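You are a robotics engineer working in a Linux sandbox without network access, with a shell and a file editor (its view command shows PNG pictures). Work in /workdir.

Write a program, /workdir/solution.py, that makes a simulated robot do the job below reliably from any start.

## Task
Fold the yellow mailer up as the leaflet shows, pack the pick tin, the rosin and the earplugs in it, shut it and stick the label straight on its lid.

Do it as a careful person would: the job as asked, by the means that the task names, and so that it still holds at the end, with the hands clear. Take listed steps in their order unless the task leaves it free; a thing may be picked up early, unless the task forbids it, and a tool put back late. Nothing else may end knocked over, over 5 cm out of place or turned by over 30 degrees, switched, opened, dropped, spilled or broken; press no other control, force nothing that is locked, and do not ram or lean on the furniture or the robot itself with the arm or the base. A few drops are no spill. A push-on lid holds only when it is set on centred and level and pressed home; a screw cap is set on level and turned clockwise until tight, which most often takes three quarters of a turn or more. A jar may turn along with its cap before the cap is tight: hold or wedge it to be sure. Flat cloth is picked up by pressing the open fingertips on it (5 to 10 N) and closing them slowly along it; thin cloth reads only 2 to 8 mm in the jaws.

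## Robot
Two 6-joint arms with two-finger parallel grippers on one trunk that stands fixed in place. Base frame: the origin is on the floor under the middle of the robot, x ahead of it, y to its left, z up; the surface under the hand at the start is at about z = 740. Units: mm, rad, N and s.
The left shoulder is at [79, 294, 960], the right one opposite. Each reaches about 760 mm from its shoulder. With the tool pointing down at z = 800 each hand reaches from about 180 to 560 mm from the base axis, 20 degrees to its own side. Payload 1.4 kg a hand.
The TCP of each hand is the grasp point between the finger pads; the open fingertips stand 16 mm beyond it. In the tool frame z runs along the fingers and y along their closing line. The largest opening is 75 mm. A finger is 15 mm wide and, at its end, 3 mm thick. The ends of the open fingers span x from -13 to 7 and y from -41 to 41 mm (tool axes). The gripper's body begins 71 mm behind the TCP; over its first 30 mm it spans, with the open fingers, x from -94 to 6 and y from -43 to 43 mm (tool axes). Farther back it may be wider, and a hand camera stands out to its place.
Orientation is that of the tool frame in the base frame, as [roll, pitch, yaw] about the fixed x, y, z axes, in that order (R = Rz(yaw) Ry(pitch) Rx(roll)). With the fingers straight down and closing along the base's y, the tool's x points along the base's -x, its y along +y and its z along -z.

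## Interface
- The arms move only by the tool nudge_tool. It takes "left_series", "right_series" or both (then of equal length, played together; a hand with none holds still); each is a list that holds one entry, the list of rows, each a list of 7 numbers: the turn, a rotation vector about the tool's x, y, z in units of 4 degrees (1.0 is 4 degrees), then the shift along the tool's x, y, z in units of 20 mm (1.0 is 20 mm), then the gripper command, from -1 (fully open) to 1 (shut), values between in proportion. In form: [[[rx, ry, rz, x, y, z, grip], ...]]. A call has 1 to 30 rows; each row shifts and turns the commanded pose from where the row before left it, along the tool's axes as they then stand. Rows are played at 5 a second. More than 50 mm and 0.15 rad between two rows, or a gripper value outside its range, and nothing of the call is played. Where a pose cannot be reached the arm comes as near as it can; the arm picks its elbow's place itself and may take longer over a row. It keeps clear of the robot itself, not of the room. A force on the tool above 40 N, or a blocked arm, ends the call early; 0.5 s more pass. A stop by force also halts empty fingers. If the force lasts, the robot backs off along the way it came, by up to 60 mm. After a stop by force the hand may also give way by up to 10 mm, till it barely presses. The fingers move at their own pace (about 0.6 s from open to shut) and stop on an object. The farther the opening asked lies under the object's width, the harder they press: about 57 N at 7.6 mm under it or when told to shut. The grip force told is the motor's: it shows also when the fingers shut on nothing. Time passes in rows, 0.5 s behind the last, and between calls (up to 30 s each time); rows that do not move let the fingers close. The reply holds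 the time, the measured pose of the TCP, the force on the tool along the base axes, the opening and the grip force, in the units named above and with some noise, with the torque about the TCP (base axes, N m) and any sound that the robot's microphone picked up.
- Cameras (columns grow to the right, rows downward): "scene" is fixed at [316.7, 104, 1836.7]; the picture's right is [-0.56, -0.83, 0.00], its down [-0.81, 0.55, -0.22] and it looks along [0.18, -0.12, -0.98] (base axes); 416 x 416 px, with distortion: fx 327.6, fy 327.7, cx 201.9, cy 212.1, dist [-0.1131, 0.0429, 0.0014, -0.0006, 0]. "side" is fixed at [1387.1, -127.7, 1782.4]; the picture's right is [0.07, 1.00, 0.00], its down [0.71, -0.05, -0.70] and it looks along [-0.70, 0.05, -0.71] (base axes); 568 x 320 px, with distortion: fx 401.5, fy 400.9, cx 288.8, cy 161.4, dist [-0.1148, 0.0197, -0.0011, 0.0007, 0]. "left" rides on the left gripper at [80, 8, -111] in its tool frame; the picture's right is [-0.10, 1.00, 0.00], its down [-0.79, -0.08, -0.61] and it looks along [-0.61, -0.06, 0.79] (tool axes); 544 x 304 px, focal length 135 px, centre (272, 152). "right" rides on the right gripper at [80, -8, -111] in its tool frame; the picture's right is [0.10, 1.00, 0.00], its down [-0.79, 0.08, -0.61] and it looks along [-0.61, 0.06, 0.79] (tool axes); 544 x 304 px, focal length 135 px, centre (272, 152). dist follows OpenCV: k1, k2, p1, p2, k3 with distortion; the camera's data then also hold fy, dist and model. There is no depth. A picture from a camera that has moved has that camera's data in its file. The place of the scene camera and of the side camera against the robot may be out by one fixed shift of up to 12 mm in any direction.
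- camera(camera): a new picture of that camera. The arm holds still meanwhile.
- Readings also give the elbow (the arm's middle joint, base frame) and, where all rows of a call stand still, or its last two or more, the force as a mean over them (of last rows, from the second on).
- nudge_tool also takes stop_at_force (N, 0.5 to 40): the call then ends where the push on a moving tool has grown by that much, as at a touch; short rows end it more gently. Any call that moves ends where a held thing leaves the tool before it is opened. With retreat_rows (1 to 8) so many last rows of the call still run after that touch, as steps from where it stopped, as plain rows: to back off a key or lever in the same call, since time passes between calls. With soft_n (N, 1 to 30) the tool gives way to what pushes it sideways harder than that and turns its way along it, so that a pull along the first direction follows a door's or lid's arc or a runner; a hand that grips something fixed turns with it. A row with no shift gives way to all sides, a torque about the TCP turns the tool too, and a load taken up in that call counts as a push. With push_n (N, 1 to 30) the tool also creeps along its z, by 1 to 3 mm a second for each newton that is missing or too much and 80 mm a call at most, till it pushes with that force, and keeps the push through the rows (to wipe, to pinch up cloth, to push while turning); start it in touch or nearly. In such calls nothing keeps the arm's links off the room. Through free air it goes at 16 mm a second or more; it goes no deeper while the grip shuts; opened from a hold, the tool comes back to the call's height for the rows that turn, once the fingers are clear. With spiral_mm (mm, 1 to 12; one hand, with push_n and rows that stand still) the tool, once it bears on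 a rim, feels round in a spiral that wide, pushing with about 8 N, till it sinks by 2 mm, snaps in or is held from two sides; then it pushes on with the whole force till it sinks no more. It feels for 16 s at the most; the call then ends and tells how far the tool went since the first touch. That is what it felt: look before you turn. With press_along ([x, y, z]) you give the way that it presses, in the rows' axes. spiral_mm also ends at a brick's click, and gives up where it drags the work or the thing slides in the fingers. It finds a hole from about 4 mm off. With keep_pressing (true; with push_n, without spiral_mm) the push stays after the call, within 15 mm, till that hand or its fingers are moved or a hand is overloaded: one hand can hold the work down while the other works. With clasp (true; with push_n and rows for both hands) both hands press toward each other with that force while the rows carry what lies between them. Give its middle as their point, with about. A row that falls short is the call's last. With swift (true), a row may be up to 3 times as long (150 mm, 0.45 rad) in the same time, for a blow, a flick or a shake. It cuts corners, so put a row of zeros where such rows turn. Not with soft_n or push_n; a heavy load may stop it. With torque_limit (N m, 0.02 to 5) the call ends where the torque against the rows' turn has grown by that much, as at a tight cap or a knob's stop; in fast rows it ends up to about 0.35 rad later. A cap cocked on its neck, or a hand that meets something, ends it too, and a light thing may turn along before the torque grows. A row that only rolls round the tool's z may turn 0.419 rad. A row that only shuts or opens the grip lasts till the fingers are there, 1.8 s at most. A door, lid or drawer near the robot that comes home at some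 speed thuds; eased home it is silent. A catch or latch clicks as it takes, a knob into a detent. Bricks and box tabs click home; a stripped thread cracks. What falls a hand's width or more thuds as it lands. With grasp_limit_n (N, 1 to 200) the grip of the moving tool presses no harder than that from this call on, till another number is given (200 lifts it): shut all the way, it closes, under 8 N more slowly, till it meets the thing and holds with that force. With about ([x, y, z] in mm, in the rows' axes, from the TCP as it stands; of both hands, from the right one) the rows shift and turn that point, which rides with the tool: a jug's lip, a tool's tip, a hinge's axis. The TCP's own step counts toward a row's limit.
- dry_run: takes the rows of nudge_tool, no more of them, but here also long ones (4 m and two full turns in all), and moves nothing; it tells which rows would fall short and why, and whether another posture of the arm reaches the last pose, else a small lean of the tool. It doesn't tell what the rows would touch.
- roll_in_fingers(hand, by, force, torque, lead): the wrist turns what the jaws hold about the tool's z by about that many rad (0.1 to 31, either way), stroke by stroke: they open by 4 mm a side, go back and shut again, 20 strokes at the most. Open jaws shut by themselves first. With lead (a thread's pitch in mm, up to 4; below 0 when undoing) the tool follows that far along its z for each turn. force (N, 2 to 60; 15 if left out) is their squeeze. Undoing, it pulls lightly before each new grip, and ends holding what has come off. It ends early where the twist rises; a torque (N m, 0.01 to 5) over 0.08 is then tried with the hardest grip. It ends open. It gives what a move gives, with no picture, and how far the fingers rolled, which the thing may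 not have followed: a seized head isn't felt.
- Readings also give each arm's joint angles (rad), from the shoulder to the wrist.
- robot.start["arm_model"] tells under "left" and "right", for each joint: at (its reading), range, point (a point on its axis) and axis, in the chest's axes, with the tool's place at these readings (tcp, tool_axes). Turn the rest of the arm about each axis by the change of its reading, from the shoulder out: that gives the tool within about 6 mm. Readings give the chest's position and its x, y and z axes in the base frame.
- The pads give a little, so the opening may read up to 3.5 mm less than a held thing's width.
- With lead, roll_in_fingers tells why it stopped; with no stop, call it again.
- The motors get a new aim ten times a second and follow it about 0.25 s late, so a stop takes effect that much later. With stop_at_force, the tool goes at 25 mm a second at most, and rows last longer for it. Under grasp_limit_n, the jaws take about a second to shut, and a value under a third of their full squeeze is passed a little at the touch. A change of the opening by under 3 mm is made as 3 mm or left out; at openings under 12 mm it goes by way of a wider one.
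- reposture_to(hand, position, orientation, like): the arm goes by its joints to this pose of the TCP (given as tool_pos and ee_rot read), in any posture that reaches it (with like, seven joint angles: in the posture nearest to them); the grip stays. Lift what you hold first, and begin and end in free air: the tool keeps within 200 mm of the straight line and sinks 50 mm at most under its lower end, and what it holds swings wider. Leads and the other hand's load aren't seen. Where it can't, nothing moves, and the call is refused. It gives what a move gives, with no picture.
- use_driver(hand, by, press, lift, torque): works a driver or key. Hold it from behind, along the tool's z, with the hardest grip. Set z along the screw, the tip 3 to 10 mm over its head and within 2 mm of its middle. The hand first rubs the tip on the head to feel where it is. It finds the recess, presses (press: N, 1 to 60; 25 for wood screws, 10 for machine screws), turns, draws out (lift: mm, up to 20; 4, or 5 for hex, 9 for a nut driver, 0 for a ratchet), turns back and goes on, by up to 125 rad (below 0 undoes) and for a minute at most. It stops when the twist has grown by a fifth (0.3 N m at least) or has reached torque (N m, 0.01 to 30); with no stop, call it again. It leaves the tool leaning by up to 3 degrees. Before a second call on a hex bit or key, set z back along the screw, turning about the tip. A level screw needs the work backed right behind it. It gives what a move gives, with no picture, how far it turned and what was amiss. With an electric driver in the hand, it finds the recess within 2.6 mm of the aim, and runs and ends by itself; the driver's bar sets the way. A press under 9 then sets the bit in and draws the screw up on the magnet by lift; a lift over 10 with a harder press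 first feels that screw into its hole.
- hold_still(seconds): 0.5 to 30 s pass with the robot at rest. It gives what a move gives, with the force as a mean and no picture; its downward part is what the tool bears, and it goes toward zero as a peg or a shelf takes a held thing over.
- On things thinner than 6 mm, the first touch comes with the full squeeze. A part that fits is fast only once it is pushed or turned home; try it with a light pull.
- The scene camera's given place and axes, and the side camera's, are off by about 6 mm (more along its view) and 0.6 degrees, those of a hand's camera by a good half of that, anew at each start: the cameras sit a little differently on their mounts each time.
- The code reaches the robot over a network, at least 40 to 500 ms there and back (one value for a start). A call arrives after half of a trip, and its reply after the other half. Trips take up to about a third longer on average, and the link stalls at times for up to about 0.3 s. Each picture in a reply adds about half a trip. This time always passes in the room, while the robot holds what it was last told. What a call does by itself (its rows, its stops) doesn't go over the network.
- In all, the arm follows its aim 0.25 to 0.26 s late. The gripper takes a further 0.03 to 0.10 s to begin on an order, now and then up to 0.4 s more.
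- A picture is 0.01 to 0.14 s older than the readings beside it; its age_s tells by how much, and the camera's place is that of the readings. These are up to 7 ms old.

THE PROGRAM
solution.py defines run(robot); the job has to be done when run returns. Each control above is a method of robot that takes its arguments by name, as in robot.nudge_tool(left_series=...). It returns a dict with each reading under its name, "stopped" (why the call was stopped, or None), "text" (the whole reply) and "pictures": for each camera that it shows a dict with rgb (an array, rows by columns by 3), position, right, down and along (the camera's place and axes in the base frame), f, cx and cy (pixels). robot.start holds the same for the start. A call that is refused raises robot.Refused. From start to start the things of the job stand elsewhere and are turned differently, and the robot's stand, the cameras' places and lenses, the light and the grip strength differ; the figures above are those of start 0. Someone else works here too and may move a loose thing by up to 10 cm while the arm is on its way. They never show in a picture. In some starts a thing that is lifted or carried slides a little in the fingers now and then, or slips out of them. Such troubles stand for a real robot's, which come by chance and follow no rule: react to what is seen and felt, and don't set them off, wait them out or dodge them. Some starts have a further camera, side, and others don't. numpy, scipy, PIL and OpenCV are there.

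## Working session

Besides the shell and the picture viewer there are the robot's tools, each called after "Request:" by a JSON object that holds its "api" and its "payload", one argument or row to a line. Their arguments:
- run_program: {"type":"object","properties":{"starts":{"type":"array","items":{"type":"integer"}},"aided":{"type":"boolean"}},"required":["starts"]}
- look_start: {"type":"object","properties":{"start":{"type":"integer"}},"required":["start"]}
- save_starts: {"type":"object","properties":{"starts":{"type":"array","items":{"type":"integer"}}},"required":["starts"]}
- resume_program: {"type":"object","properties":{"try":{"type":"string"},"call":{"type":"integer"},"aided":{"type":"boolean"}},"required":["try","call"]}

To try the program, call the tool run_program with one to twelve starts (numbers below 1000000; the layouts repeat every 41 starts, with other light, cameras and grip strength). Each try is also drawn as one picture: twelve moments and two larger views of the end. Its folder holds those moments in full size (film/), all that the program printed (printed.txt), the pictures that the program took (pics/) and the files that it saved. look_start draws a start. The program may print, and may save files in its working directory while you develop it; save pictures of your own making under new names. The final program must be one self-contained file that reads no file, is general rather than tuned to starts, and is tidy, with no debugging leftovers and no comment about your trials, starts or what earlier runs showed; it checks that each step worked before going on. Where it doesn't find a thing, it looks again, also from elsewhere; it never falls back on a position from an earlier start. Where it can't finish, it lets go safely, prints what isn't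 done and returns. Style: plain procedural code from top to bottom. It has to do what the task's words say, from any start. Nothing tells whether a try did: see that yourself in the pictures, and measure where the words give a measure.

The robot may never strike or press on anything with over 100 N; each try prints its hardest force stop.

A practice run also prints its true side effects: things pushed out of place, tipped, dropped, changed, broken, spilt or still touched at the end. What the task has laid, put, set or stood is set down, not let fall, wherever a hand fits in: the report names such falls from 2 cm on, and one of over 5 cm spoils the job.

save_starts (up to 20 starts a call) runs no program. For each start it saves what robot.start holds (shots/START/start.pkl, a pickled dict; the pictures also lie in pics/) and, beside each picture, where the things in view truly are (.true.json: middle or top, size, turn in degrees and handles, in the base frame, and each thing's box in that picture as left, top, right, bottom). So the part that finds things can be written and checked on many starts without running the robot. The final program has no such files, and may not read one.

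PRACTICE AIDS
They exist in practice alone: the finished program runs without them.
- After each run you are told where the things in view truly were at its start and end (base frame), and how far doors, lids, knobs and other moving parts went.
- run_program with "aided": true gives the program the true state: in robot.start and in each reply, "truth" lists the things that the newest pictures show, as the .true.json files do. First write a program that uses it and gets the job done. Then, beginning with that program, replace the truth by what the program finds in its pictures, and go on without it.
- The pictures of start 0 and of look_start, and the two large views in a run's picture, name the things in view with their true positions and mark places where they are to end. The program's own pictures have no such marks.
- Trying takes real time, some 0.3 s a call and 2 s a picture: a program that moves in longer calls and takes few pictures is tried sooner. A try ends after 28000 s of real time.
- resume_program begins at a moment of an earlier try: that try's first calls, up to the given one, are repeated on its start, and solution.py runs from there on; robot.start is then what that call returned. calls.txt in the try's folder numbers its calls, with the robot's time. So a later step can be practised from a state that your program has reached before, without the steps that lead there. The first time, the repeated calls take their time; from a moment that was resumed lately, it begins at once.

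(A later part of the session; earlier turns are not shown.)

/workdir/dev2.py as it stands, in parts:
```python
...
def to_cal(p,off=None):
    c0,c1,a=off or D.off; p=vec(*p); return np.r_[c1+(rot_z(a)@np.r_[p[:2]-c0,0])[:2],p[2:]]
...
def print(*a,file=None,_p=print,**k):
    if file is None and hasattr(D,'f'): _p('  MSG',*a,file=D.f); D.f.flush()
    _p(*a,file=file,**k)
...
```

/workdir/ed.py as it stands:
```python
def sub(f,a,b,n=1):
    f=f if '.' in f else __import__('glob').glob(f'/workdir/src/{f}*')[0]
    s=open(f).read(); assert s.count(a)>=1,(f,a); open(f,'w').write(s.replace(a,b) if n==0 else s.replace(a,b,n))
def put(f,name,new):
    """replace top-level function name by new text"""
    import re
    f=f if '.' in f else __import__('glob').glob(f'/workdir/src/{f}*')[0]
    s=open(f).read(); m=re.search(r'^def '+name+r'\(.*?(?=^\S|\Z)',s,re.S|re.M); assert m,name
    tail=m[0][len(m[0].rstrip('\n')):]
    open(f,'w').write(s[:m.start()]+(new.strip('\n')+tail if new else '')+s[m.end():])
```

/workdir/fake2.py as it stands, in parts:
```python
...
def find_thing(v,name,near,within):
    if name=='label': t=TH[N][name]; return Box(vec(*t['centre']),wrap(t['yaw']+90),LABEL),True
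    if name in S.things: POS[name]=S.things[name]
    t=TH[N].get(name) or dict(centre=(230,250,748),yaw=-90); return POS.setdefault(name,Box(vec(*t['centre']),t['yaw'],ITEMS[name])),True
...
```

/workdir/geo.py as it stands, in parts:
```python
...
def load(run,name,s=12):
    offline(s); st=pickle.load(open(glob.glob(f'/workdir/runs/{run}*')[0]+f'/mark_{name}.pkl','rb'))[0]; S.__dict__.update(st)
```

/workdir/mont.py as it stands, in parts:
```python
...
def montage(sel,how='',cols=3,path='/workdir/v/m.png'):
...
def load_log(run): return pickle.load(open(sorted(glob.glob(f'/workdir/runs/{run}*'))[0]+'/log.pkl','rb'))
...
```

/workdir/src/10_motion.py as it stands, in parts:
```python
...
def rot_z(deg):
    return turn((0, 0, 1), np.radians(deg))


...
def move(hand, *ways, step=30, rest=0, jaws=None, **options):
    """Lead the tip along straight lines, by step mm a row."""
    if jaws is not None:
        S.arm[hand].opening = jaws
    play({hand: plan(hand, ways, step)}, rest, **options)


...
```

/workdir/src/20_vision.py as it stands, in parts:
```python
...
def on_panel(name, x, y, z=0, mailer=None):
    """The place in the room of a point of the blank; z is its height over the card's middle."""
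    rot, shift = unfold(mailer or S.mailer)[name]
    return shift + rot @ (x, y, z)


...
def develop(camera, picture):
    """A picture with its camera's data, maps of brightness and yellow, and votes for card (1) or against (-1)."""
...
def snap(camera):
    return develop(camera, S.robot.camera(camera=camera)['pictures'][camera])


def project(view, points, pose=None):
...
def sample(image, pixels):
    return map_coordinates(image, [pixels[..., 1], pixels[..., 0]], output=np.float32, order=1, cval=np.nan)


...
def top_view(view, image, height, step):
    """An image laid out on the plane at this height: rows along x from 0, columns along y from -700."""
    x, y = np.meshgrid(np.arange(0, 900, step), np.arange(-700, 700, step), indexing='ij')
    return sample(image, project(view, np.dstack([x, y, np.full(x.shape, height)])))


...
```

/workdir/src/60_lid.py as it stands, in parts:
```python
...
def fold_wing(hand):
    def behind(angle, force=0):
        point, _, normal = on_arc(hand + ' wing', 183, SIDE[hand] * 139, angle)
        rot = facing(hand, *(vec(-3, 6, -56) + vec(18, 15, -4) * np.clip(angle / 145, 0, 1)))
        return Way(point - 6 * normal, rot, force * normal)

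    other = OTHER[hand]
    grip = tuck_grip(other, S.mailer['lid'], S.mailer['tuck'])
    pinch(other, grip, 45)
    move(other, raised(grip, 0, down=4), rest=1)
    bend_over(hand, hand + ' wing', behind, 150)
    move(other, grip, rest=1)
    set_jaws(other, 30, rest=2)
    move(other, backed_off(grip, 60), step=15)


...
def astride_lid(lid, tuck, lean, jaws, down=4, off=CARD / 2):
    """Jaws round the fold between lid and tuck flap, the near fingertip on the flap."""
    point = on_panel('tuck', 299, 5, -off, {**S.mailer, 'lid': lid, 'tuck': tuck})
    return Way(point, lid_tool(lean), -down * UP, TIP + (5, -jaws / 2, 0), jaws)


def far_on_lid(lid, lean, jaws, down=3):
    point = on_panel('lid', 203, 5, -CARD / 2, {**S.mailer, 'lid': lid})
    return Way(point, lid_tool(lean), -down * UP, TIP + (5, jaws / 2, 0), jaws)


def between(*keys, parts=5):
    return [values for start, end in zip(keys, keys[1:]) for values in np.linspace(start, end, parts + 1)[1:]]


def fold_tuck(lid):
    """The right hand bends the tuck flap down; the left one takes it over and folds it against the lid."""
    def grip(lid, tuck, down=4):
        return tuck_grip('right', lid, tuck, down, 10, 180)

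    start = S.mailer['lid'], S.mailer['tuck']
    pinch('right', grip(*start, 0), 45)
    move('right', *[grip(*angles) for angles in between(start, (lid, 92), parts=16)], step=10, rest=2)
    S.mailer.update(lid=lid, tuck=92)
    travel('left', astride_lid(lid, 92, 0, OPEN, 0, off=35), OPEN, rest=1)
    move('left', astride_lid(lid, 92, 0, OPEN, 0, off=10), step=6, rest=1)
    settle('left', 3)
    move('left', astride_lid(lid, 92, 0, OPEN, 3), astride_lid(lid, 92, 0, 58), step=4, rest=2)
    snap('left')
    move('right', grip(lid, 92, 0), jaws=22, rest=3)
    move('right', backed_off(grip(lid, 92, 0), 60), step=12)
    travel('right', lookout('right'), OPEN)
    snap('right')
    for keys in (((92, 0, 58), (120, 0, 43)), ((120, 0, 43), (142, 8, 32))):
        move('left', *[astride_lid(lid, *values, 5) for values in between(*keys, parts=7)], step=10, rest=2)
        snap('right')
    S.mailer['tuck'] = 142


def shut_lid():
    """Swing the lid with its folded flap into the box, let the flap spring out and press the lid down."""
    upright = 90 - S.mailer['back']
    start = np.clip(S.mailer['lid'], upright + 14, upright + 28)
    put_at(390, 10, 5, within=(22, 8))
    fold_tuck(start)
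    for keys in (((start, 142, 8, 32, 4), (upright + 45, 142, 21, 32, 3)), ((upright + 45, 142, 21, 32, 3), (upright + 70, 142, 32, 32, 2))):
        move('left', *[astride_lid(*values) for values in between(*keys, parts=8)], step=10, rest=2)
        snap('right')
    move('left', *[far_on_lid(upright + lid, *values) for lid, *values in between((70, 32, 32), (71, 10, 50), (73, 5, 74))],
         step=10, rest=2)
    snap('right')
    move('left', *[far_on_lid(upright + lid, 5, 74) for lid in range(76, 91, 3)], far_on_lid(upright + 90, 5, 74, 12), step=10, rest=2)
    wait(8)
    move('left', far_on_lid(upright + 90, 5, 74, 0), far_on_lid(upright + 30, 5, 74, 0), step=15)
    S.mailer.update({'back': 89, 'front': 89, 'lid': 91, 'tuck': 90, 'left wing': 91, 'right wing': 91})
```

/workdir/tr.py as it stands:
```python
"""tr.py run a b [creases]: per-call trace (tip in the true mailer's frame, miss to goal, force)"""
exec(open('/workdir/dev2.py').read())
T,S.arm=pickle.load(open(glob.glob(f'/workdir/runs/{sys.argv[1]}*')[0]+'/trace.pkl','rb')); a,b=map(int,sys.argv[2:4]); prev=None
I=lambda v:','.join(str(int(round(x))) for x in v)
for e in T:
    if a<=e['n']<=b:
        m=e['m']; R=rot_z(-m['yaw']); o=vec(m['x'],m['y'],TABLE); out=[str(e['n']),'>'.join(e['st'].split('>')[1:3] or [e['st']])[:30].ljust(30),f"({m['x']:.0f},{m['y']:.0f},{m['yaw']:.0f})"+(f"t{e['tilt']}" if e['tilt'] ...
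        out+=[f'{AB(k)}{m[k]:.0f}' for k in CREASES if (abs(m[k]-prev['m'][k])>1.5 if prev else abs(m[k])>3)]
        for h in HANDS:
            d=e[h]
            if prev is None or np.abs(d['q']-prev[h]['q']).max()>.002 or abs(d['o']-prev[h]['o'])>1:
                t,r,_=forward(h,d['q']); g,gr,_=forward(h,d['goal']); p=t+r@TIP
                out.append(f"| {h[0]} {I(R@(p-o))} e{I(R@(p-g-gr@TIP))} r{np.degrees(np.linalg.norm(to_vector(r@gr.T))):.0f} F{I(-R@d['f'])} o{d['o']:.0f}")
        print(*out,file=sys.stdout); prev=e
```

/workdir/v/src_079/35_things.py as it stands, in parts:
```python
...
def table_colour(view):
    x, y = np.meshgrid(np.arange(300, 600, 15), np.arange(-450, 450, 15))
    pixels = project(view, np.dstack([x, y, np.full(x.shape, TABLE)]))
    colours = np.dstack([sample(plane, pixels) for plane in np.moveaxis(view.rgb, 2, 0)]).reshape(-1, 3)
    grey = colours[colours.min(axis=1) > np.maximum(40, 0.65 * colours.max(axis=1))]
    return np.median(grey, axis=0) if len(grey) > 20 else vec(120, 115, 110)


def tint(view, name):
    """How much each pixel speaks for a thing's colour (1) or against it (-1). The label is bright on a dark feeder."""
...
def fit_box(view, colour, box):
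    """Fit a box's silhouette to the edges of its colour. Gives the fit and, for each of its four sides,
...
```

```bash
cd /workdir; python o2.py 083 -;  python tr.py 083_start0 653 760 | cut -c1-160
```

```text
## 0 resumed 081_start0 646 
@646 shutting lid (423,-3,2.3) front89 back91 lid91 tuck88 LFE90 LBE90 LW96 LO90 LR86 LI93 RFE90 RBE90 RW90 RO90 RR83 RI96 [0.9 y+3 lid-7] rosin [4.0, 36.0, 11.0] yaw -2.0 tilt 0; earplugs [1.0, -22.0, 28.0] yaw -2.0 tilt 0; pick tin [6.0, -29.0, 11.0] yaw -1.0 tilt 0; label [-32.0, -415.0, 75.0] yaw -10.0 tilt 0 (385,-25,20.3)  [0.9] saw label [409.0, -422.0] yaw -7 err [1.4, -3.1] 0.9 (384,-26,20.3)  [0.8] rosin [59.0, 40.0, 11.0] yaw -20.0 tilt 0; earplugs [39.0, -14.0, 28.0] yaw -20.0 tilt 0; pick tin [42.0, -22.0, 11.0] yaw -19.0 tilt 0; label [1.0, -23.0, 75.0] yaw -1.0 tilt 2 end call 741 t 1422 real 347 cpu 3 
653 shut_lid:75>fold_tuck:52       (392,-5,2) front89 back90 LFE90 LBE90 LW96 LO90 LR86 LI93 RFE90 RBE90 RW91 RO90 RR84 RI96 | l 13,210,164 e3,-3,4 r2 F-1,0,0 o
654 shut_lid:75>fold_tuck:53       (391,-6,3) lid13 tuck85 | l 18,211,163 e3,-3,3 r2 F-1,-1,0 o75 | r -18,-63,179 e-4,-1,4 r8 F1,1,-5 o2
655 shut_lid:75>fold_tuck:53       (392,-6,3) lid14 tuck91 | r -19,-62,173 e-5,-1,-2 r1 F1,0,-5 o2
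656 shut_lid:75>fold_tuck:55       (392,-6,3) | l 13,0,220 e2,-1,9 r1 F2,-1,1 o75 | r -20,-62,173 e-6,-1,-2 r1 F-1,1,-4 o2
657 shut_lid:75>fold_tuck:56       (392,-6,3) | l 19,-1,197 e1,-3,10 r2 F1,0,0 o75
658 shut_lid:75>fold_tuck:57       (392,-6,3) | l 16,1,186 e-2,-1,0 r0 F-1,0,-1 o75
659 shut_lid:75>fold_tuck:58       (392,-6,3) | l 8,4,177 e-3,3,-2 r1 F-2,1,-1 o58 | r -19,-62,172 e-5,-1,-2 r1 F0,0,-4 o2
661 shut_lid:75>fold_tuck:60       (393,-6,4) lid12 | l 8,4,177 e-3,3,-1 r1 F-2,0,-2 o58 | r -22,-62,173 e-6,-1,-2 r1 F1,0,-1 o21
662 shut_lid:75>fold_tuck:61       (393,-6,4) | l 7,5,176 e-3,3,-2 r1 F-2,1,-2 o58 | r -29,-121,172 e-1,-1,0 r1 F-2,-1,2 o22
663 shut_lid:75>fold_tuck:62       (393,-6,4) | l 8,5,177 e-3,3,-1 r1 F-2,1,-3 o58 | r -17,-214,161 e1,0,1 r1 F2,1,2 o75
665 shut_lid:75>fold_tuck:65       (393,-6,4) lid15 tuck114 | l 15,2,161 e0,1,5 r1 F1,-1,-6 o43 | r -16,-214,162 e1,0,2 r1 F1,1,1 o75
667 shut_lid:75>fold_tuck:65       (409,-8,3) lid29 tuck106 | l -5,0,160 e-14,-4,12 r3 F1,0,-6 o33 | r -27,-211,162 e2,0,2 r1 F1,1,1 o75
668 shut_lid:75>fold_tuck:65       (409,-8,3) tuck111 | l -2,3,157 e-10,-2,9 r2 F2,1,-6 o32 | r -28,-211,163 e1,0,3 r1 F2,0,1 o75
670 shut_lid:77                    (416,-8,3) lid58 | l -33,2,118 e-5,-3,2 r1 F0,1,-4 o32 | r -35,-210,164 e1,1,4 r1 F1,0,1 o75
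672 shut_lid:77                    (425,-4,2) lid82 tuck97 | l -48,-1,83 e-3,-2,1 r1 F1,0,-5 o32 | r -41,-214,164 e1,1,4 r1 F1,0,1 o75
673 shut_lid:77                    (425,-4,2) | l -47,0,83 e-3,-1,0 r1 F1,-1,-5 o32 | r -41,-215,164 e1,0,4 r1 F0,0,0 o75
675 shut_lid:79                    (423,-3,2) lid84 | l -78,7,87 e-3,7,-11 r3 F1,0,-2 o74
677 shut_lid:82                    (423,-3,2) lid91 tuck88 | l -83,4,70 e-4,3,-8 r2 F0,0,-13 o74 | r -39,-216,164 e1,1,4 r1 F0,1,1 o75
678 shut_lid:83                    (423,-3,2) | l -83,3,70 e-4,3,-7 r1 F0,0,-13 o74 | r -39,-215,165 e1,1,5 r1 F0,0,1 o75
679 shut_lid:84                    (423,-3,2) | l -43,2,136 e-1,2,-1 r1 F0,0,1 o74 | r -38,-215,166 e2,1,6 r1 F0,0,2 o75
680 attempt:79><lambda             (423,-3,2) | l -23,215,163 e-1,1,3 r1 F2,1,1 o74
681 attempt:79><lambda             (423,-3,2) | r -38,-216,166 e2,0,6 r1 F0,0,0 o75
685 attempt:79><lambda             (423,-3,2) | l -2,80,107 e-2,2,-2 r1 F1,-1,-1 o0
686 attempt:79><lambda             (423,-3,2) | l -2,80,107 e-2,2,-2 r1 F2,0,0 o0 | r 0,-78,109 e0,0,0 r0 F3,2,1 o0
687 attempt:79><lambda             (423,-3,2) | l -3,79,81 e-3,1,-3 r1 F0,-1,-1 o0 | r -1,-77,84 e-1,1,0 r0 F-1,1,-1 o0
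688 attempt:79><lambda             (423,-3,2) | l -4,82,73 e-4,4,-1 r1 F0,-1,-10 o0 | r -4,-79,74 e-4,-1,0 r1 F0,1,-10 o0
689 attempt:79><lambda             (385,-25,20) | l -14,79,73 e0,4,-1 r1 F-4,0,-7 o0 | r -6,-82,75 e-7,-1,1 r2 F0,-1,-7 o0
690 attempt:79><lambda             (385,-25,20) | l -14,78,73 e0,8,-1 r2 F-2,-4,-10 o0 | r -4,-80,75 e-13,-1,1 r3 F2,1,-9 o0
691 attempt:79><lambda             (385,-25,20) | l -14,78,73 e0,11,-1 r3 F-1,-5,-11 o0 | r -4,-80,75 e-19,0,1 r4 F3,1,-8 o0
692 attempt:79><lambda             (385,-25,20) | l -14,78,73 e-1,14,-1 r3 F-3,-6,-11 o0 | r -4,-81,75 e-25,-1,1 r6 F5,0,-8 o0
693 attempt:79><lambda             (385,-25,20) | l -14,77,73 e-1,17,-1 r4 F-3,-7,-11 o0 | r -4,-80,75 e-30,0,1 r7 F4,0,-7 o0
694 attempt:79><lambda             (385,-25,20) | l -12,79,74 e2,1,0 r1 F-1,1,0 o0 | r -4,-78,77 e0,1,3 r1 F-3,1,-2 o0
695 attempt:79><lambda             (385,-25,20) | l -15,80,110 e-1,3,1 r0 F0,-1,1 o0 | r -2,-80,112 e2,-1,3 r1 F-2,0,0 o0
696 observe:19>attempt:79          (385,-25,20) | l 67,200,161 e-1,2,1 r1 F0,2,0 o75
697 observe:19>attempt:79          (385,-25,20) | l 67,200,161 e-1,2,1 r1 F-1,1,-1 o75 | r -81,-207,161 e0,-2,1 r0 F-3,0,-1 o75
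701 seek_label:59>seek:43          (385,-25,20) | r -105,-386,186 e1,0,1 r0 F3,-1,0 o75
703 travel:123                     (385,-25,20) | l 68,201,161 e-1,3,1 r1 F-1,1,0 o75 | r -159,-359,101 e0,0,1 r0 F-1,2,0 o34
705 peel_label:22                  (385,-25,20) | r -133,-372,67 e0,0,1 r0 F1,0,-1 o34
706 peel_label:24                  (385,-25,20) | r -125,-376,97 e1,-1,2 r0 F1,0,2 o34
707 peel_label:25                  (385,-25,20) | r -127,-374,94 e-1,1,-1 r0 F0,1,-1 o34
708 peel_label:25                  (385,-25,20) | r -126,-377,97 e1,-1,2 r0 F0,-2,1 o34
709 peel_label:25                  (385,-25,20) | r -126,-375,96 e0,0,0 r0 F0,1,-1 o34
710 peel_label:26                  (385,-25,20) | l 67,201,160 e-1,3,0 r1 F-1,1,0 o75 | r -136,-369,84 e0,1,-1 r1 F-1,0,-1 o0
711 peel_label:28                  (385,-25,20) | r -114,-382,178 e1,0,3 r0 F1,0,0 o0
713 travel:123                     (385,-25,20) | l 67,202,161 e-1,3,1 r1 F-1,1,0 o75 | r 1,-20,177 e0,0,1 r0 F1,1,-1 o0
714 lay_label:41                   (385,-25,20) | r 0,-19,144 e-1,1,-2 r1 F0,0,-2 o0
715 lay_label:42                   (385,-25,20) | r 1,-20,146 e0,0,0 r0 F-1,-2,1 o0
717 lay_label:44                   (385,-25,20) | r -24,-21,85 e-1,-1,-1 r0 F-1,1,-1 o0
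719 hold:47>press:40               (385,-25,20) | l 29,-8,111 e0,3,-2 r1 F1,-3,-1 o0 | r -24,-21,86 e0,-1,-1 r0 F-1,0,-1 o0
720 hold:47>press:42               (385,-25,20) | l 28,-7,86 e-1,4,-2 r1 F-1,0,0 o0 | r -24,-21,86 e0,-1,-1 r0 F-1,1,-1 o0
721 hold:47>press:43               (385,-25,20) | l 26,-3,77 e-3,9,-1 r2 F0,-4,-17 o0 | r -25,-21,85 e-1,-1,-2 r0 F-2,0,0 o0
722 lay_label:48                   (384,-26,20) | l 26,-3,77 e-4,8,-1 r2 F1,-3,-17 o0 | r -14,-20,92 e0,0,-2 r0 F1,0,1 o24
723 lay_label:49                   (384,-26,20) | r -74,-19,96 e-1,0,2 r0 F-1,0,1 o24
724 travel:123                     (384,-26,20) | l 27,-3,77 e-3,8,-1 r2 F1,-4,-20 o0 | r -75,-202,160 e-2,-1,0 r1 F3,-1,1 o24
725 let_go:59>together:34          (384,-26,20) | l 28,-5,81 e1,-3,2 r1 F-1,3,0 o0 | r -75,-202,160 e-2,-1,0 r1 F2,-1,1 o24
726 let_go:60>together:34          (384,-26,20) | l 26,-1,111 e-1,2,-2 r0 F1,-2,0 o0
727 hold:47>press:40               (384,-26,20) | l 4,-21,109 e1,3,-3 r1 F2,-3,1 o0 | r -75,-202,161 e-1,-1,1 r0 F1,-1,1 o24
728 hold:47>press:42               (384,-26,20) | l 3,-21,84 e1,2,-4 r1 F-1,1,-1 o0
729 hold:47>press:43               (384,-26,20) | l 1,-17,77 e-1,7,-1 r2 F0,-1,-14 o0 | r -75,-202,160 e-2,-1,0 r1 F1,0,1 o24
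730 let_go:59>together:34          (384,-26,20) | l 2,-18,79 e1,-1,1 r1 F-1,2,0 o0
731 let_go:60>together:34          (384,-26,20) | l 3,-16,113 e2,1,0 r1 F0,-1,1 o0
732 hold:47>press:40               (384,-26,20) | l -26,-21,112 e2,3,0 r1 F-1,3,0 o0
733 hold:47>press:42               (384,-26,20) | l -28,-18,85 e0,5,-3 r1 F0,1,0 o0
734 hold:47>press:43               (384,-26,20) | l -29,-15,75 e-2,9,-2 r2 F-1,-1,-15 o0
735 let_go:59>together:34          (384,-26,20) | l -27,-15,78 e2,0,0 r1 F0,2,0 o0 | r -75,-203,160 e-1,-2,0 r1 F1,-1,1 o24
736 let_go:60>together:34          (384,-26,20) | l -28,-12,112 e1,2,-1 r1 F0,-1,2 o0
737 attempt:79><lambda             (384,-26,20) | l 75,203,162 e-1,1,2 r1 F-1,2,-1 o74
738 attempt:79><lambda             (384,-26,20) | r -74,-204,161 e-1,-3,1 r1 F1,0,1 o75
```

```bash
cd /workdir; python - <<'E'
exec(open('/workdir/mont.py').read().split("if sys.argv[0]")[0])
L=load_log('083_start0')
print([(e['n'],e['cam']) for e in L if 640<e['n']<745])
montage([e for e in L if e['n'] in (660,664,666,669,671,674,676,704,712,716,718,739)])
E
```

```text
[(660, 'left'), (664, 'right'), (666, 'right'), (669, 'right'), (671, 'right'), (674, 'right'), (676, 'right'), (682, 'left'), (683, 'right'), (684, 'scene'), (698, 'left'), (699, 'right'), (700, 'scene'), (702, 'right'), (704, 'right'), (712, 'right'), (716, 'left'), (718, 'left'), (739, 'left'), (740, 'right'), (741, 'scene')]
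```

View /workdir/v/m.png

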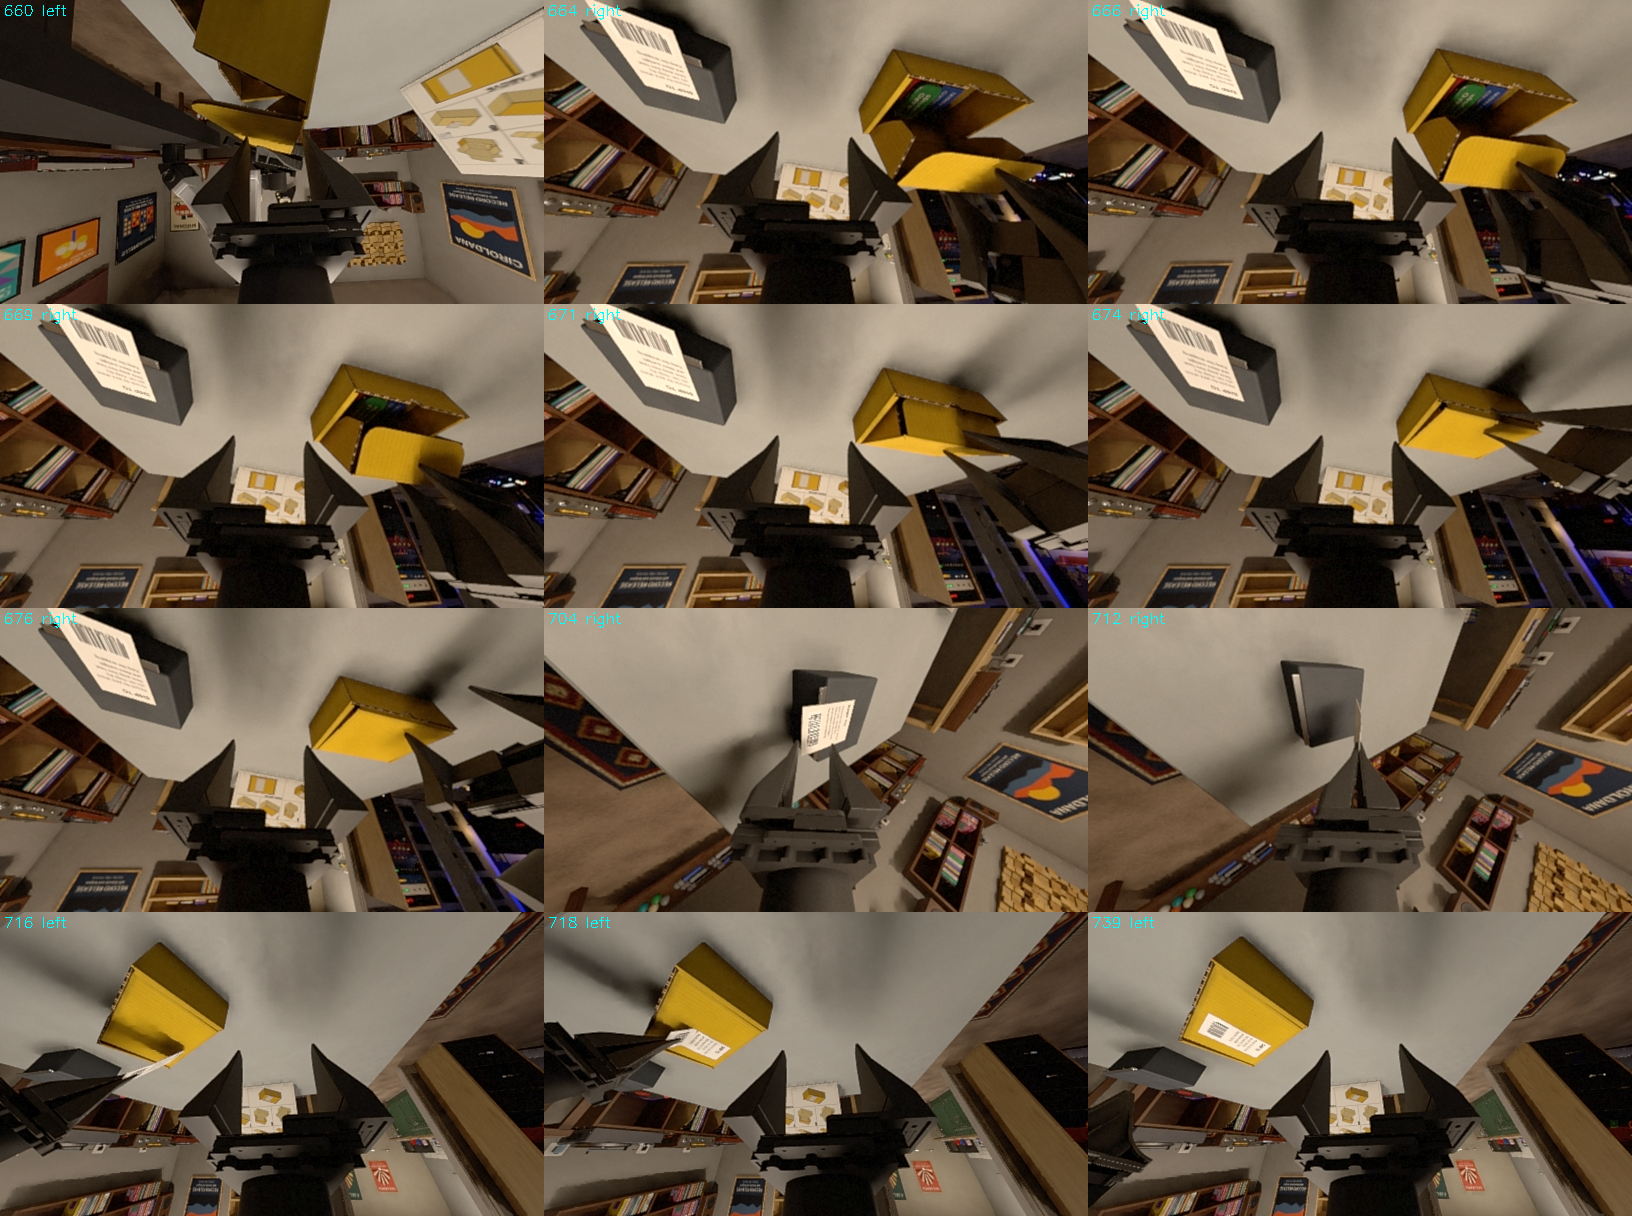

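```bash
cd /workdir; for s in 0 2 7 18 10 3 26; do grep -a -B1 "bending the tuck" runs/081_start$s/out.txt | head -1 | grep -o "[LR]W[0-9]* " | tr -d '\n'; echo -n "| "; done; echo; python o2.py 081 - 19 14 5 12 | cut -c1-1800
```

```text
LW96 RW91 | LW90 RW92 | LW87 RW90 | LW86 RW92 | LW96 RW92 | LW92 RW95 | LW88 RW92 | 
## 12 cal [345.1, -2.8, 0.2] off [11.1, -3.8] -0.8 
@38 surveyed saw label [341.0, -369.0] yaw -13 err [-7.3, -2.8] 0.2 saw rosin [484.0, 372.0] yaw -81 err [-1.1, 3.8] 0.0 saw earplugs [389.0, 349.0] yaw 81 err [-0.8, 3.3] -1.0 saw pick tin [271.0, 361.0] yaw 71 err [-5.0, 3.2] 0.2 (345,-3,0.2)  [0.8] 
@107 back (352,19,10.2)  [0.8] (352,19,10.2) LBE46 [0.7] (345,14,7.2) LBE9 back82 LW-13 [0.7] 
@162 front (387,21,17.2)  [0.7] (387,21,17.2) RFE44 [0.7] ! 208 a79>raise_wall:263>pinch:240  ["right hand out of reach, row 1 (row 1: the arm would meet the robot's body; short by 5.0 mm and 0.017 rad)"] (387,21,17.2)  [0.8] @216  ! 218 a79>raise_wall:263>pinch:239  ["right hand out of reach, row 1 (row 1: the arm would meet the robot's body; short by 7.0 mm and 0.017 rad)"] (387,21,17.2)  [0.8] @226  ! 228 a79>raise_wall:263>pinch:239  ["right hand out of reach, row 2 (row 2: the arm would meet the robot's body; short by 3.0 mm and 0.017 rad)"] (387,21,17.2)  [0.8] @236  ! 238 a79>raise_wall:263>pinch:239  ["right hand out of reach, row 2 (row 2: the arm would meet the robot's body; short by 7.0 mm and 0.052 rad)"] (387,21,17.2)  [0.8] @246  ! 248 a79>raise_wall:263>pinch:239  ["right hand out of reach, row 2 (row 2: the arm would meet the robot's body; short by 4.0 mm and 0.035 rad)"] (387,21,17.2)  [0.8] FAILED GiveUp('raising the front wall') raise_walls:16>achieve:78>achieve:93 end call 256 t 435 real 513 cpu 12 
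## 14 cal [418.2, -158.8, -20.4] off [2.2, 5.2] 0.6 
@36 surveyed saw label [402.0, -472.0] yaw -1 err [-1.2, -3.7] 0.2 saw rosin [523.0, 286.0] yaw 15 err [0.1, 3.5] -0.6 saw earplugs [426.0, 213.0] yaw -84 err [-0.5, 3.4] -0.0 saw pick tin [295.0, 271.0] yaw -82 err [-3.3, 2.7] -0.7 (418,-159,-20.4)  [0.9] 
@120 back (433,-27,-0.4)  [0.9 y+3] (408,-8,8.6)  [0.9] (392,-2,13.6)  [0.9] (393,-2,13.6) LBE45 [0.8] (385,-8,12.6) LBE8 back82 LW-18 [0.8] 
@209 front (398,-1,16.6)  [0.8] (398,-1,16.6) RFE44 [0.8] (402,1,16.6) RFE0 front85 [0.9 y+3] 
@266 left back ear (396,-0,3.6)  [0.9] (394,-0,-0.4)  [0.9] (394,-0,-0.4) back66 LBE84 [0.8] 
@307 right back ear (394,-0,-0.4) RBE83 [0.8 y+4] 
@322 left front ear (406,1,-6.4) LFE8 [0.8] @337  (405,1,-2.4)  [0.8] (411,-3,-5.4)  [0.8] @368  (406,-2,-2.4)  [0.8] (412,-6,-5.4)  [0.8] @399  (406,-2,-2.4)  [0.8 y+3] (412,-6,-5.4)  [0.8] FAILED GiveUp('folding in the left front ear') fold_ears:23>achieve:78>achieve:93 end call 430 t 859 real 1155 cpu 21 
## 19 cal [371.2, 27.3, -28.9] off [-0.8, -11.7] -1.9 
@38 surveyed FAILED GiveUp('the label was not found') prepare:7>seek_label:59>seek:73>seek:48 end call 52 t 95 real 84 cpu 3 
## 5 cal [373.2, -97.3, -7.2] off [1.2, -2.3] -0.2 
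@36 surveyed saw label [369.0, -476.0] yaw 13 err [-2.9, -4.4] -0.2 saw rosin [500.0, 243.0] yaw -31 err [0.1, 1.2] -0.9 saw earplugs [361.0, 230.0] yaw -87 err [-1.7, 2.4] -0.7 saw pick tin [274.0, 216.0] yaw 84 err [-1.2, 2.6] -0.7 (373,-97,-7.2)  [0.9] 
@105 back (392,-22,-5.2)  [0.8] (393,-16,0.8)  [0.8 x+3] (383,-14,3.8)  [0.8] (383,-14,3.8)  [0.8] MSG raising the back wall: the ear stayed flat (383,-14,3.8)  [0.8] @185  (378,-11,5.8)  [0.8] (374,-10,8.8)  [0.8] (374,-4,11.8)  [0.8 x+3] (374,-4,11.8)  [0.8 x+3] MSG raising the back wall: the ear stayed flat (374,-4,11.8)  [0.8] @266  (374,-4,12.8)  [0.8] MSG raising the back wall: the ear stayed flat (374,-4,12.8)  [0.8] @299  (374,-4,12.8)  [0.8] MSG raising the back wall: the ear stayed flat (374,-4,12.8)  [0.8] @330  (373,-5,12.8)  [0.8] MSG raising the back wall: the ear stayed flat (373,-5,12.8)  [0.9] FAILED GiveUp('raising the back wall') raise_walls:16>achieve:78>achieve:93 end call 363 t 540 real 665 cpu 13 
```

```bash
cd /workdir; python - <<'E'
from ed import *
sub('60',"behind, 150)","behind, 146)")
sub('60',"on_panel('tuck', 299,","on_panel('tuck', 294,")
sub('60',"""    for keys in (((92, 0, 58), (120, 0, 43)), ((120, 0, 43), (142, 8, 32))):
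        move('left', *[astride_lid(lid, *values, 5) for values in between(*keys, parts=7)], step=10, rest=2)
        snap('right')
    S.mailer['tuck'] = 142
""","""    move('left', *[astride_lid(lid, tuck, 0, jaws, 5) for tuck, jaws in between((92, 54), (122, 42), parts=8)], step=10, rest=2)
    S.mailer['tuck'] = 122
    snap('right')
""")
sub('60',"astride_lid(lid, 92, 0, 58)","astride_lid(lid, 92, 0, 54)")
sub('60',"""    for keys in (((start, 142, 8, 32, 4), (upright + 45, 142, 21, 32, 3)), ((upright + 45, 142, 21, 32, 3), (upright + 70, 142, 32, 32, 2))):
        move('left', *[astride_lid(*values) for values in between(*keys, parts=8)], step=10, rest=2)
        snap('right')
    move('left', *[far_on_lid(upright + lid, *values) for lid, *values in between((70, 32, 32), (71, 10, 50), (73, 5, 74))],
""","""    move('left', *[astride_lid(lid, 122, lean, 42, down) for lid, lean, down in between((start, 0, 5), (upright + 66, 34, 2), parts=16)],
         step=10, rest=2)
    snap('right')
    move('left', *[far_on_lid(upright + lid, *values) for lid, *values in between((66, 34, 42), (68, 10, 55), (72, 5, 74))],
""")
E
python - <<'E'
exec(open('/workdir/mont.py').read().split("if sys.argv[0]")[0])
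L=load_log('081_start19')
sel=[e for e in L if e['n']>38]
for e in sel:
    S.reading=e['reading']; S.arm=e['arm']; v=develop(e['cam'],e['pic']); t=e['truth']['label']; p=to_cal(t['centre'],e['off'])
    b,ex=find_thing(v,'label',vec(p[0],p[1],815),220); print(e['n'],t['centre'],t['yaw'],b and (np.round(b.middle),round(b.yaw)),ex, b and fit_box(v,tint(v,'label'),b)[1],table_colour(v))
montage(sel[:6])
E
```

```text
40 [358.0, -331.0, 815.0] -78.0 (array([ 370., -251.,  815.]), 10) False [0.2 0.1 1.  0.8] [144.4 123.4 105.7]
42 [358.0, -331.0, 815.0] -78.0 (array([ 342., -343.,  815.]), 10) False [0.8 1.  1.  1. ] [136.7 116.5  98.9]
44 [358.0, -331.0, 815.0] -78.0 (array([ 342., -346.,  815.]), 9) False [0.8 1.  0.9 1. ] [145.7 124.4 106.9]
46 [358.0, -331.0, 815.0] -78.0 (array([ 371., -247.,  815.]), 12) False [0.3 0.  1.  0.5] [131.  111.8  95.4]
48 [358.0, -331.0, 815.0] -78.0 (array([ 474., -317.,  815.]), 54) False [0.3 0.2 1.  0.9] [127.6 108.6  92.6]
50 [358.0, -331.0, 815.0] -78.0 (array([ 393., -229.,  815.]), -79) False [0.6 0.  0.  1. ] [152.6 130.9 111.9]
52 [358.0, -331.0, 815.0] -78.0 None False None [134.  114.   97.4]
```

View /workdir/v/m.png

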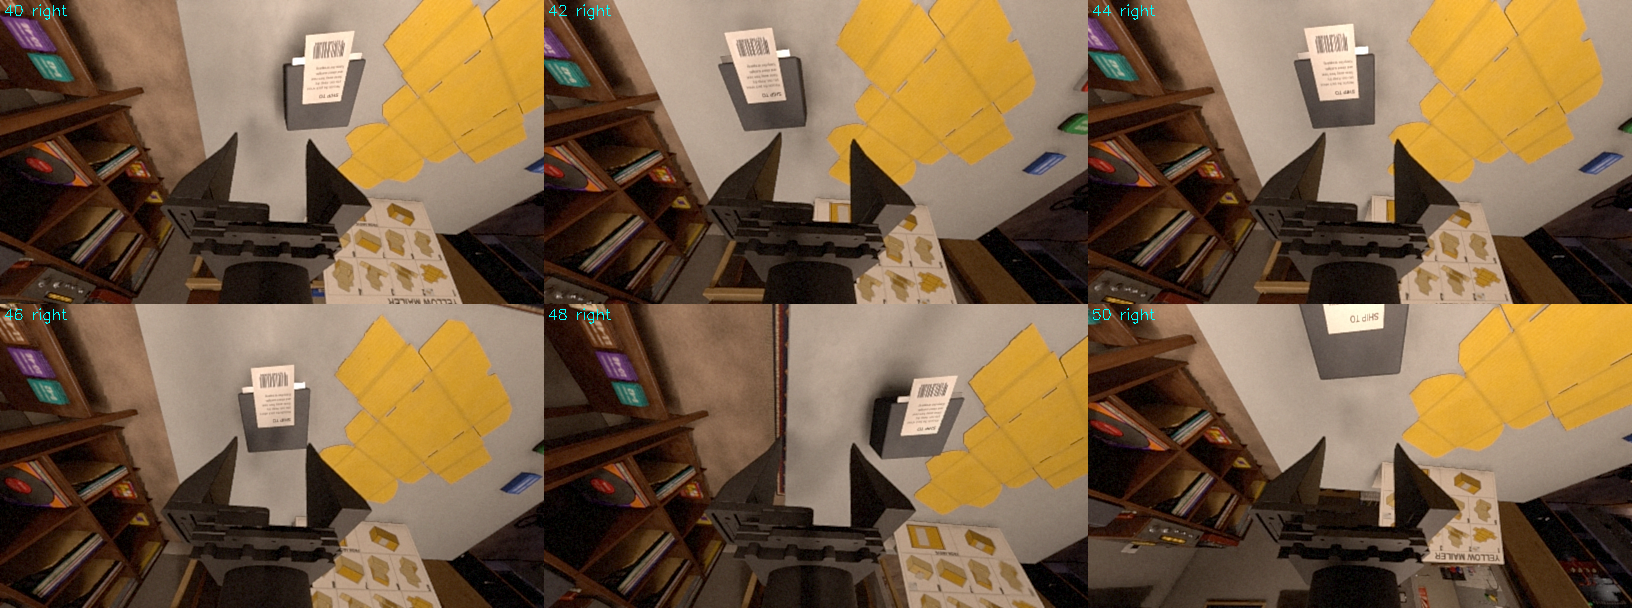

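```bash
cd /workdir; cat > t.py <<'E'
exec(open('/workdir/mont.py').read().split("if sys.argv[0]")[0])
import pickle
V=[]
for run in sorted(glob.glob('runs/081_*'))+sorted(glob.glob('runs/079_*'))+['runs/083_start0']:
    L=pickle.load(open(run+'/log.pkl','rb'))
    for e in L:
        if e['cam']=='right' and e['by'] in('look',) and e['mailer'] and e['off'] is not None: V.append((run[5:],e))
pickle.dump(V,open('v/labelviews.pkl','wb'))
for run,e in V:
    S.reading=e['reading']; S.arm=e['arm']; v=develop(e['cam'],e['pic']); t=e['truth']['label']; p=to_cal(t['centre'],e['off'])
    r=(v.rgb/table_colour(v))[...,1:].min(2); tv=top_view(v,r,815,3); i,j=int(p[0]/3),int((p[1]+700)/3)
    print(run,e['n'],'label',np.round(np.nanpercentile(tv[i-10:i+10,j-7:j+7],[50,90]),2).tolist(),'around',np.round(np.nanpercentile(np.r_[tv[i-40:i-22,j-30:j+30].ravel(),tv[i-20:i+40,j+22:j+40].ravel()],[50,95]),2).tolist(),end=' | ')
E
python t.py
```

```text
081_start0 40 label [1.05, 1.23] around [0.91, 1.09] | 081_start1 38 label [1.57, 1.69] around [0.33, 1.07] | 081_start10 38 label [1.32, 1.5] around [0.3, 0.9] | 081_start10 40 label [1.34, 1.48] around [0.31, 0.89] | 081_start12 40 label [1.52, 1.63] around [1.03, 1.06] | 081_start12 42 label [1.31, 1.46] around [0.91, 1.07] | 081_start14 38 label [0.94, 1.06] around [0.79, 1.11] | 081_start14 40 label [1.14, 1.31] around [0.67, 1.09] | 081_start18 40 label [1.26, 1.46] around [1.02, 1.08] | 081_start19 40 label [1.69, 1.8] around [1.18, 1.3] | 081_start19 42 label [1.43, 1.66] around [1.03, 1.23] | 081_start19 44 label [1.62, 1.8] around [1.12, 1.24] | 081_start19 46 label [1.54, 1.79] around [1.2, 1.34] | 081_start19 48 label [1.71, 1.87] around [1.07, 1.31] | 081_start19 50 label [1.91, 1.94] around [1.13, 1.23] | 081_start19 52 label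 [1.75, 1.79] around [0.8, 1.22] | 081_start2 40 label [1.65, 1.75] around [0.99, 1.15] | 081_start2 42 label [1.23, 1.36] around [0.94, 1.17] | 081_start26 40 label [1.59, 1.65] around [0.36, 1.12] | 081_start26 42 label [1.2, 1.36] around [0.4, 1.16] | 081_start3 36 label [1.0, 1.23] around [0.97, 1.21] | 081_start3 38 label [1.08, 1.3] around [1.06, 1.12] | 081_start3 845 label [0.97, 1.13] around [1.01, 1.04] | 081_start5 38 label [0.8, 1.04] around [0.98, 1.09] | 081_start5 40 label [1.18, 1.44] around [0.91, 1.08] | 081_start7 36 label [0.77, 1.03] around [0.71, 1.0] | 081_start7 38 label [1.03, 1.3] around [0.79, 1.05] | 079_start0 40 label [1.05, 1.17] around [0.92, 1.1] | 079_start12 40 label [1.52, 1.63] around [1.02, 1.06] | 079_start14 38 label [1.04, 1.19] around [0.79, 1.13] | 079_start14 40 label [1.71, 1.87] around [0.94, 1.12] | 079_start14 42 label [1.14, 1.29] around [0.69, 1.1] | 079_start2 40 label [1.67, 1.77] around [0.93, 1.16] | 079_start26 40 label [1.49, 1.66] around [0.36, 1.12] | 079_start26 42 label [1.19, 1.39] around [0.42, 1.2] | 079_start3 36 label [0.76, 1.25] around [1.0, 1.22] | 079_start3 38 label [1.73, 1.89] around [1.03, 1.19] | 079_start3 40 label [1.06, 1.28] around [1.06, 1.11] | 079_start5 38 label [0.76, 0.98] around [0.93, 1.09] | 079_start5 40 label [1.63, 1.83] around [0.61, 1.04] | 079_start5 42 label [1.09, 1.38] around [0.86, 1.08] | 079_start7 36 label [0.79, 1.02] around [0.73, 1.06] | 079_start7 38 label [1.51, 1.59] around [0.91, 1.02] | 079_start7 40 label [1.01, 1.33] around [0.78, 1.05] | 083_start0 702 label [1.05, 1.27] around [1.0, 1.04] | 
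```

```bash
cd /workdir; cat > t.py <<'E'
exec(open('/workdir/mont.py').read().split("if sys.argv[0]")[0])
V=pickle.load(open('v/labelviews.pkl','rb')); T=[]
for run,e in V[::3][:12]:
    S.reading=e['reading']; S.arm=e['arm']; v=develop(e['cam'],e['pic']); t=e['truth']['label']; p=to_cal(t['centre'],e['off']); a=t['yaw']+90+e['off'][2]
    x,y=np.meshgrid(np.arange(-80,140),np.arange(-100,100),indexing='ij'); pts=np.dstack([x,y,0*x])@rot_z(a).T+p
    im=np.nan_to_num(np.dstack([sample(c,project(v,pts)) for c in np.moveaxis(v.rgb,2,0)])).astype('u1').copy(); im[::20,::20]=(255,0,0); im[80,:]=im[:,100]=(0,0,255); T.append(im)
cv2.imwrite('v/m.png',np.vstack([np.hstack(T[:6]),np.hstack(T[6:])])[...,::-1])
E
python t.py
```

```text
(no output)
```

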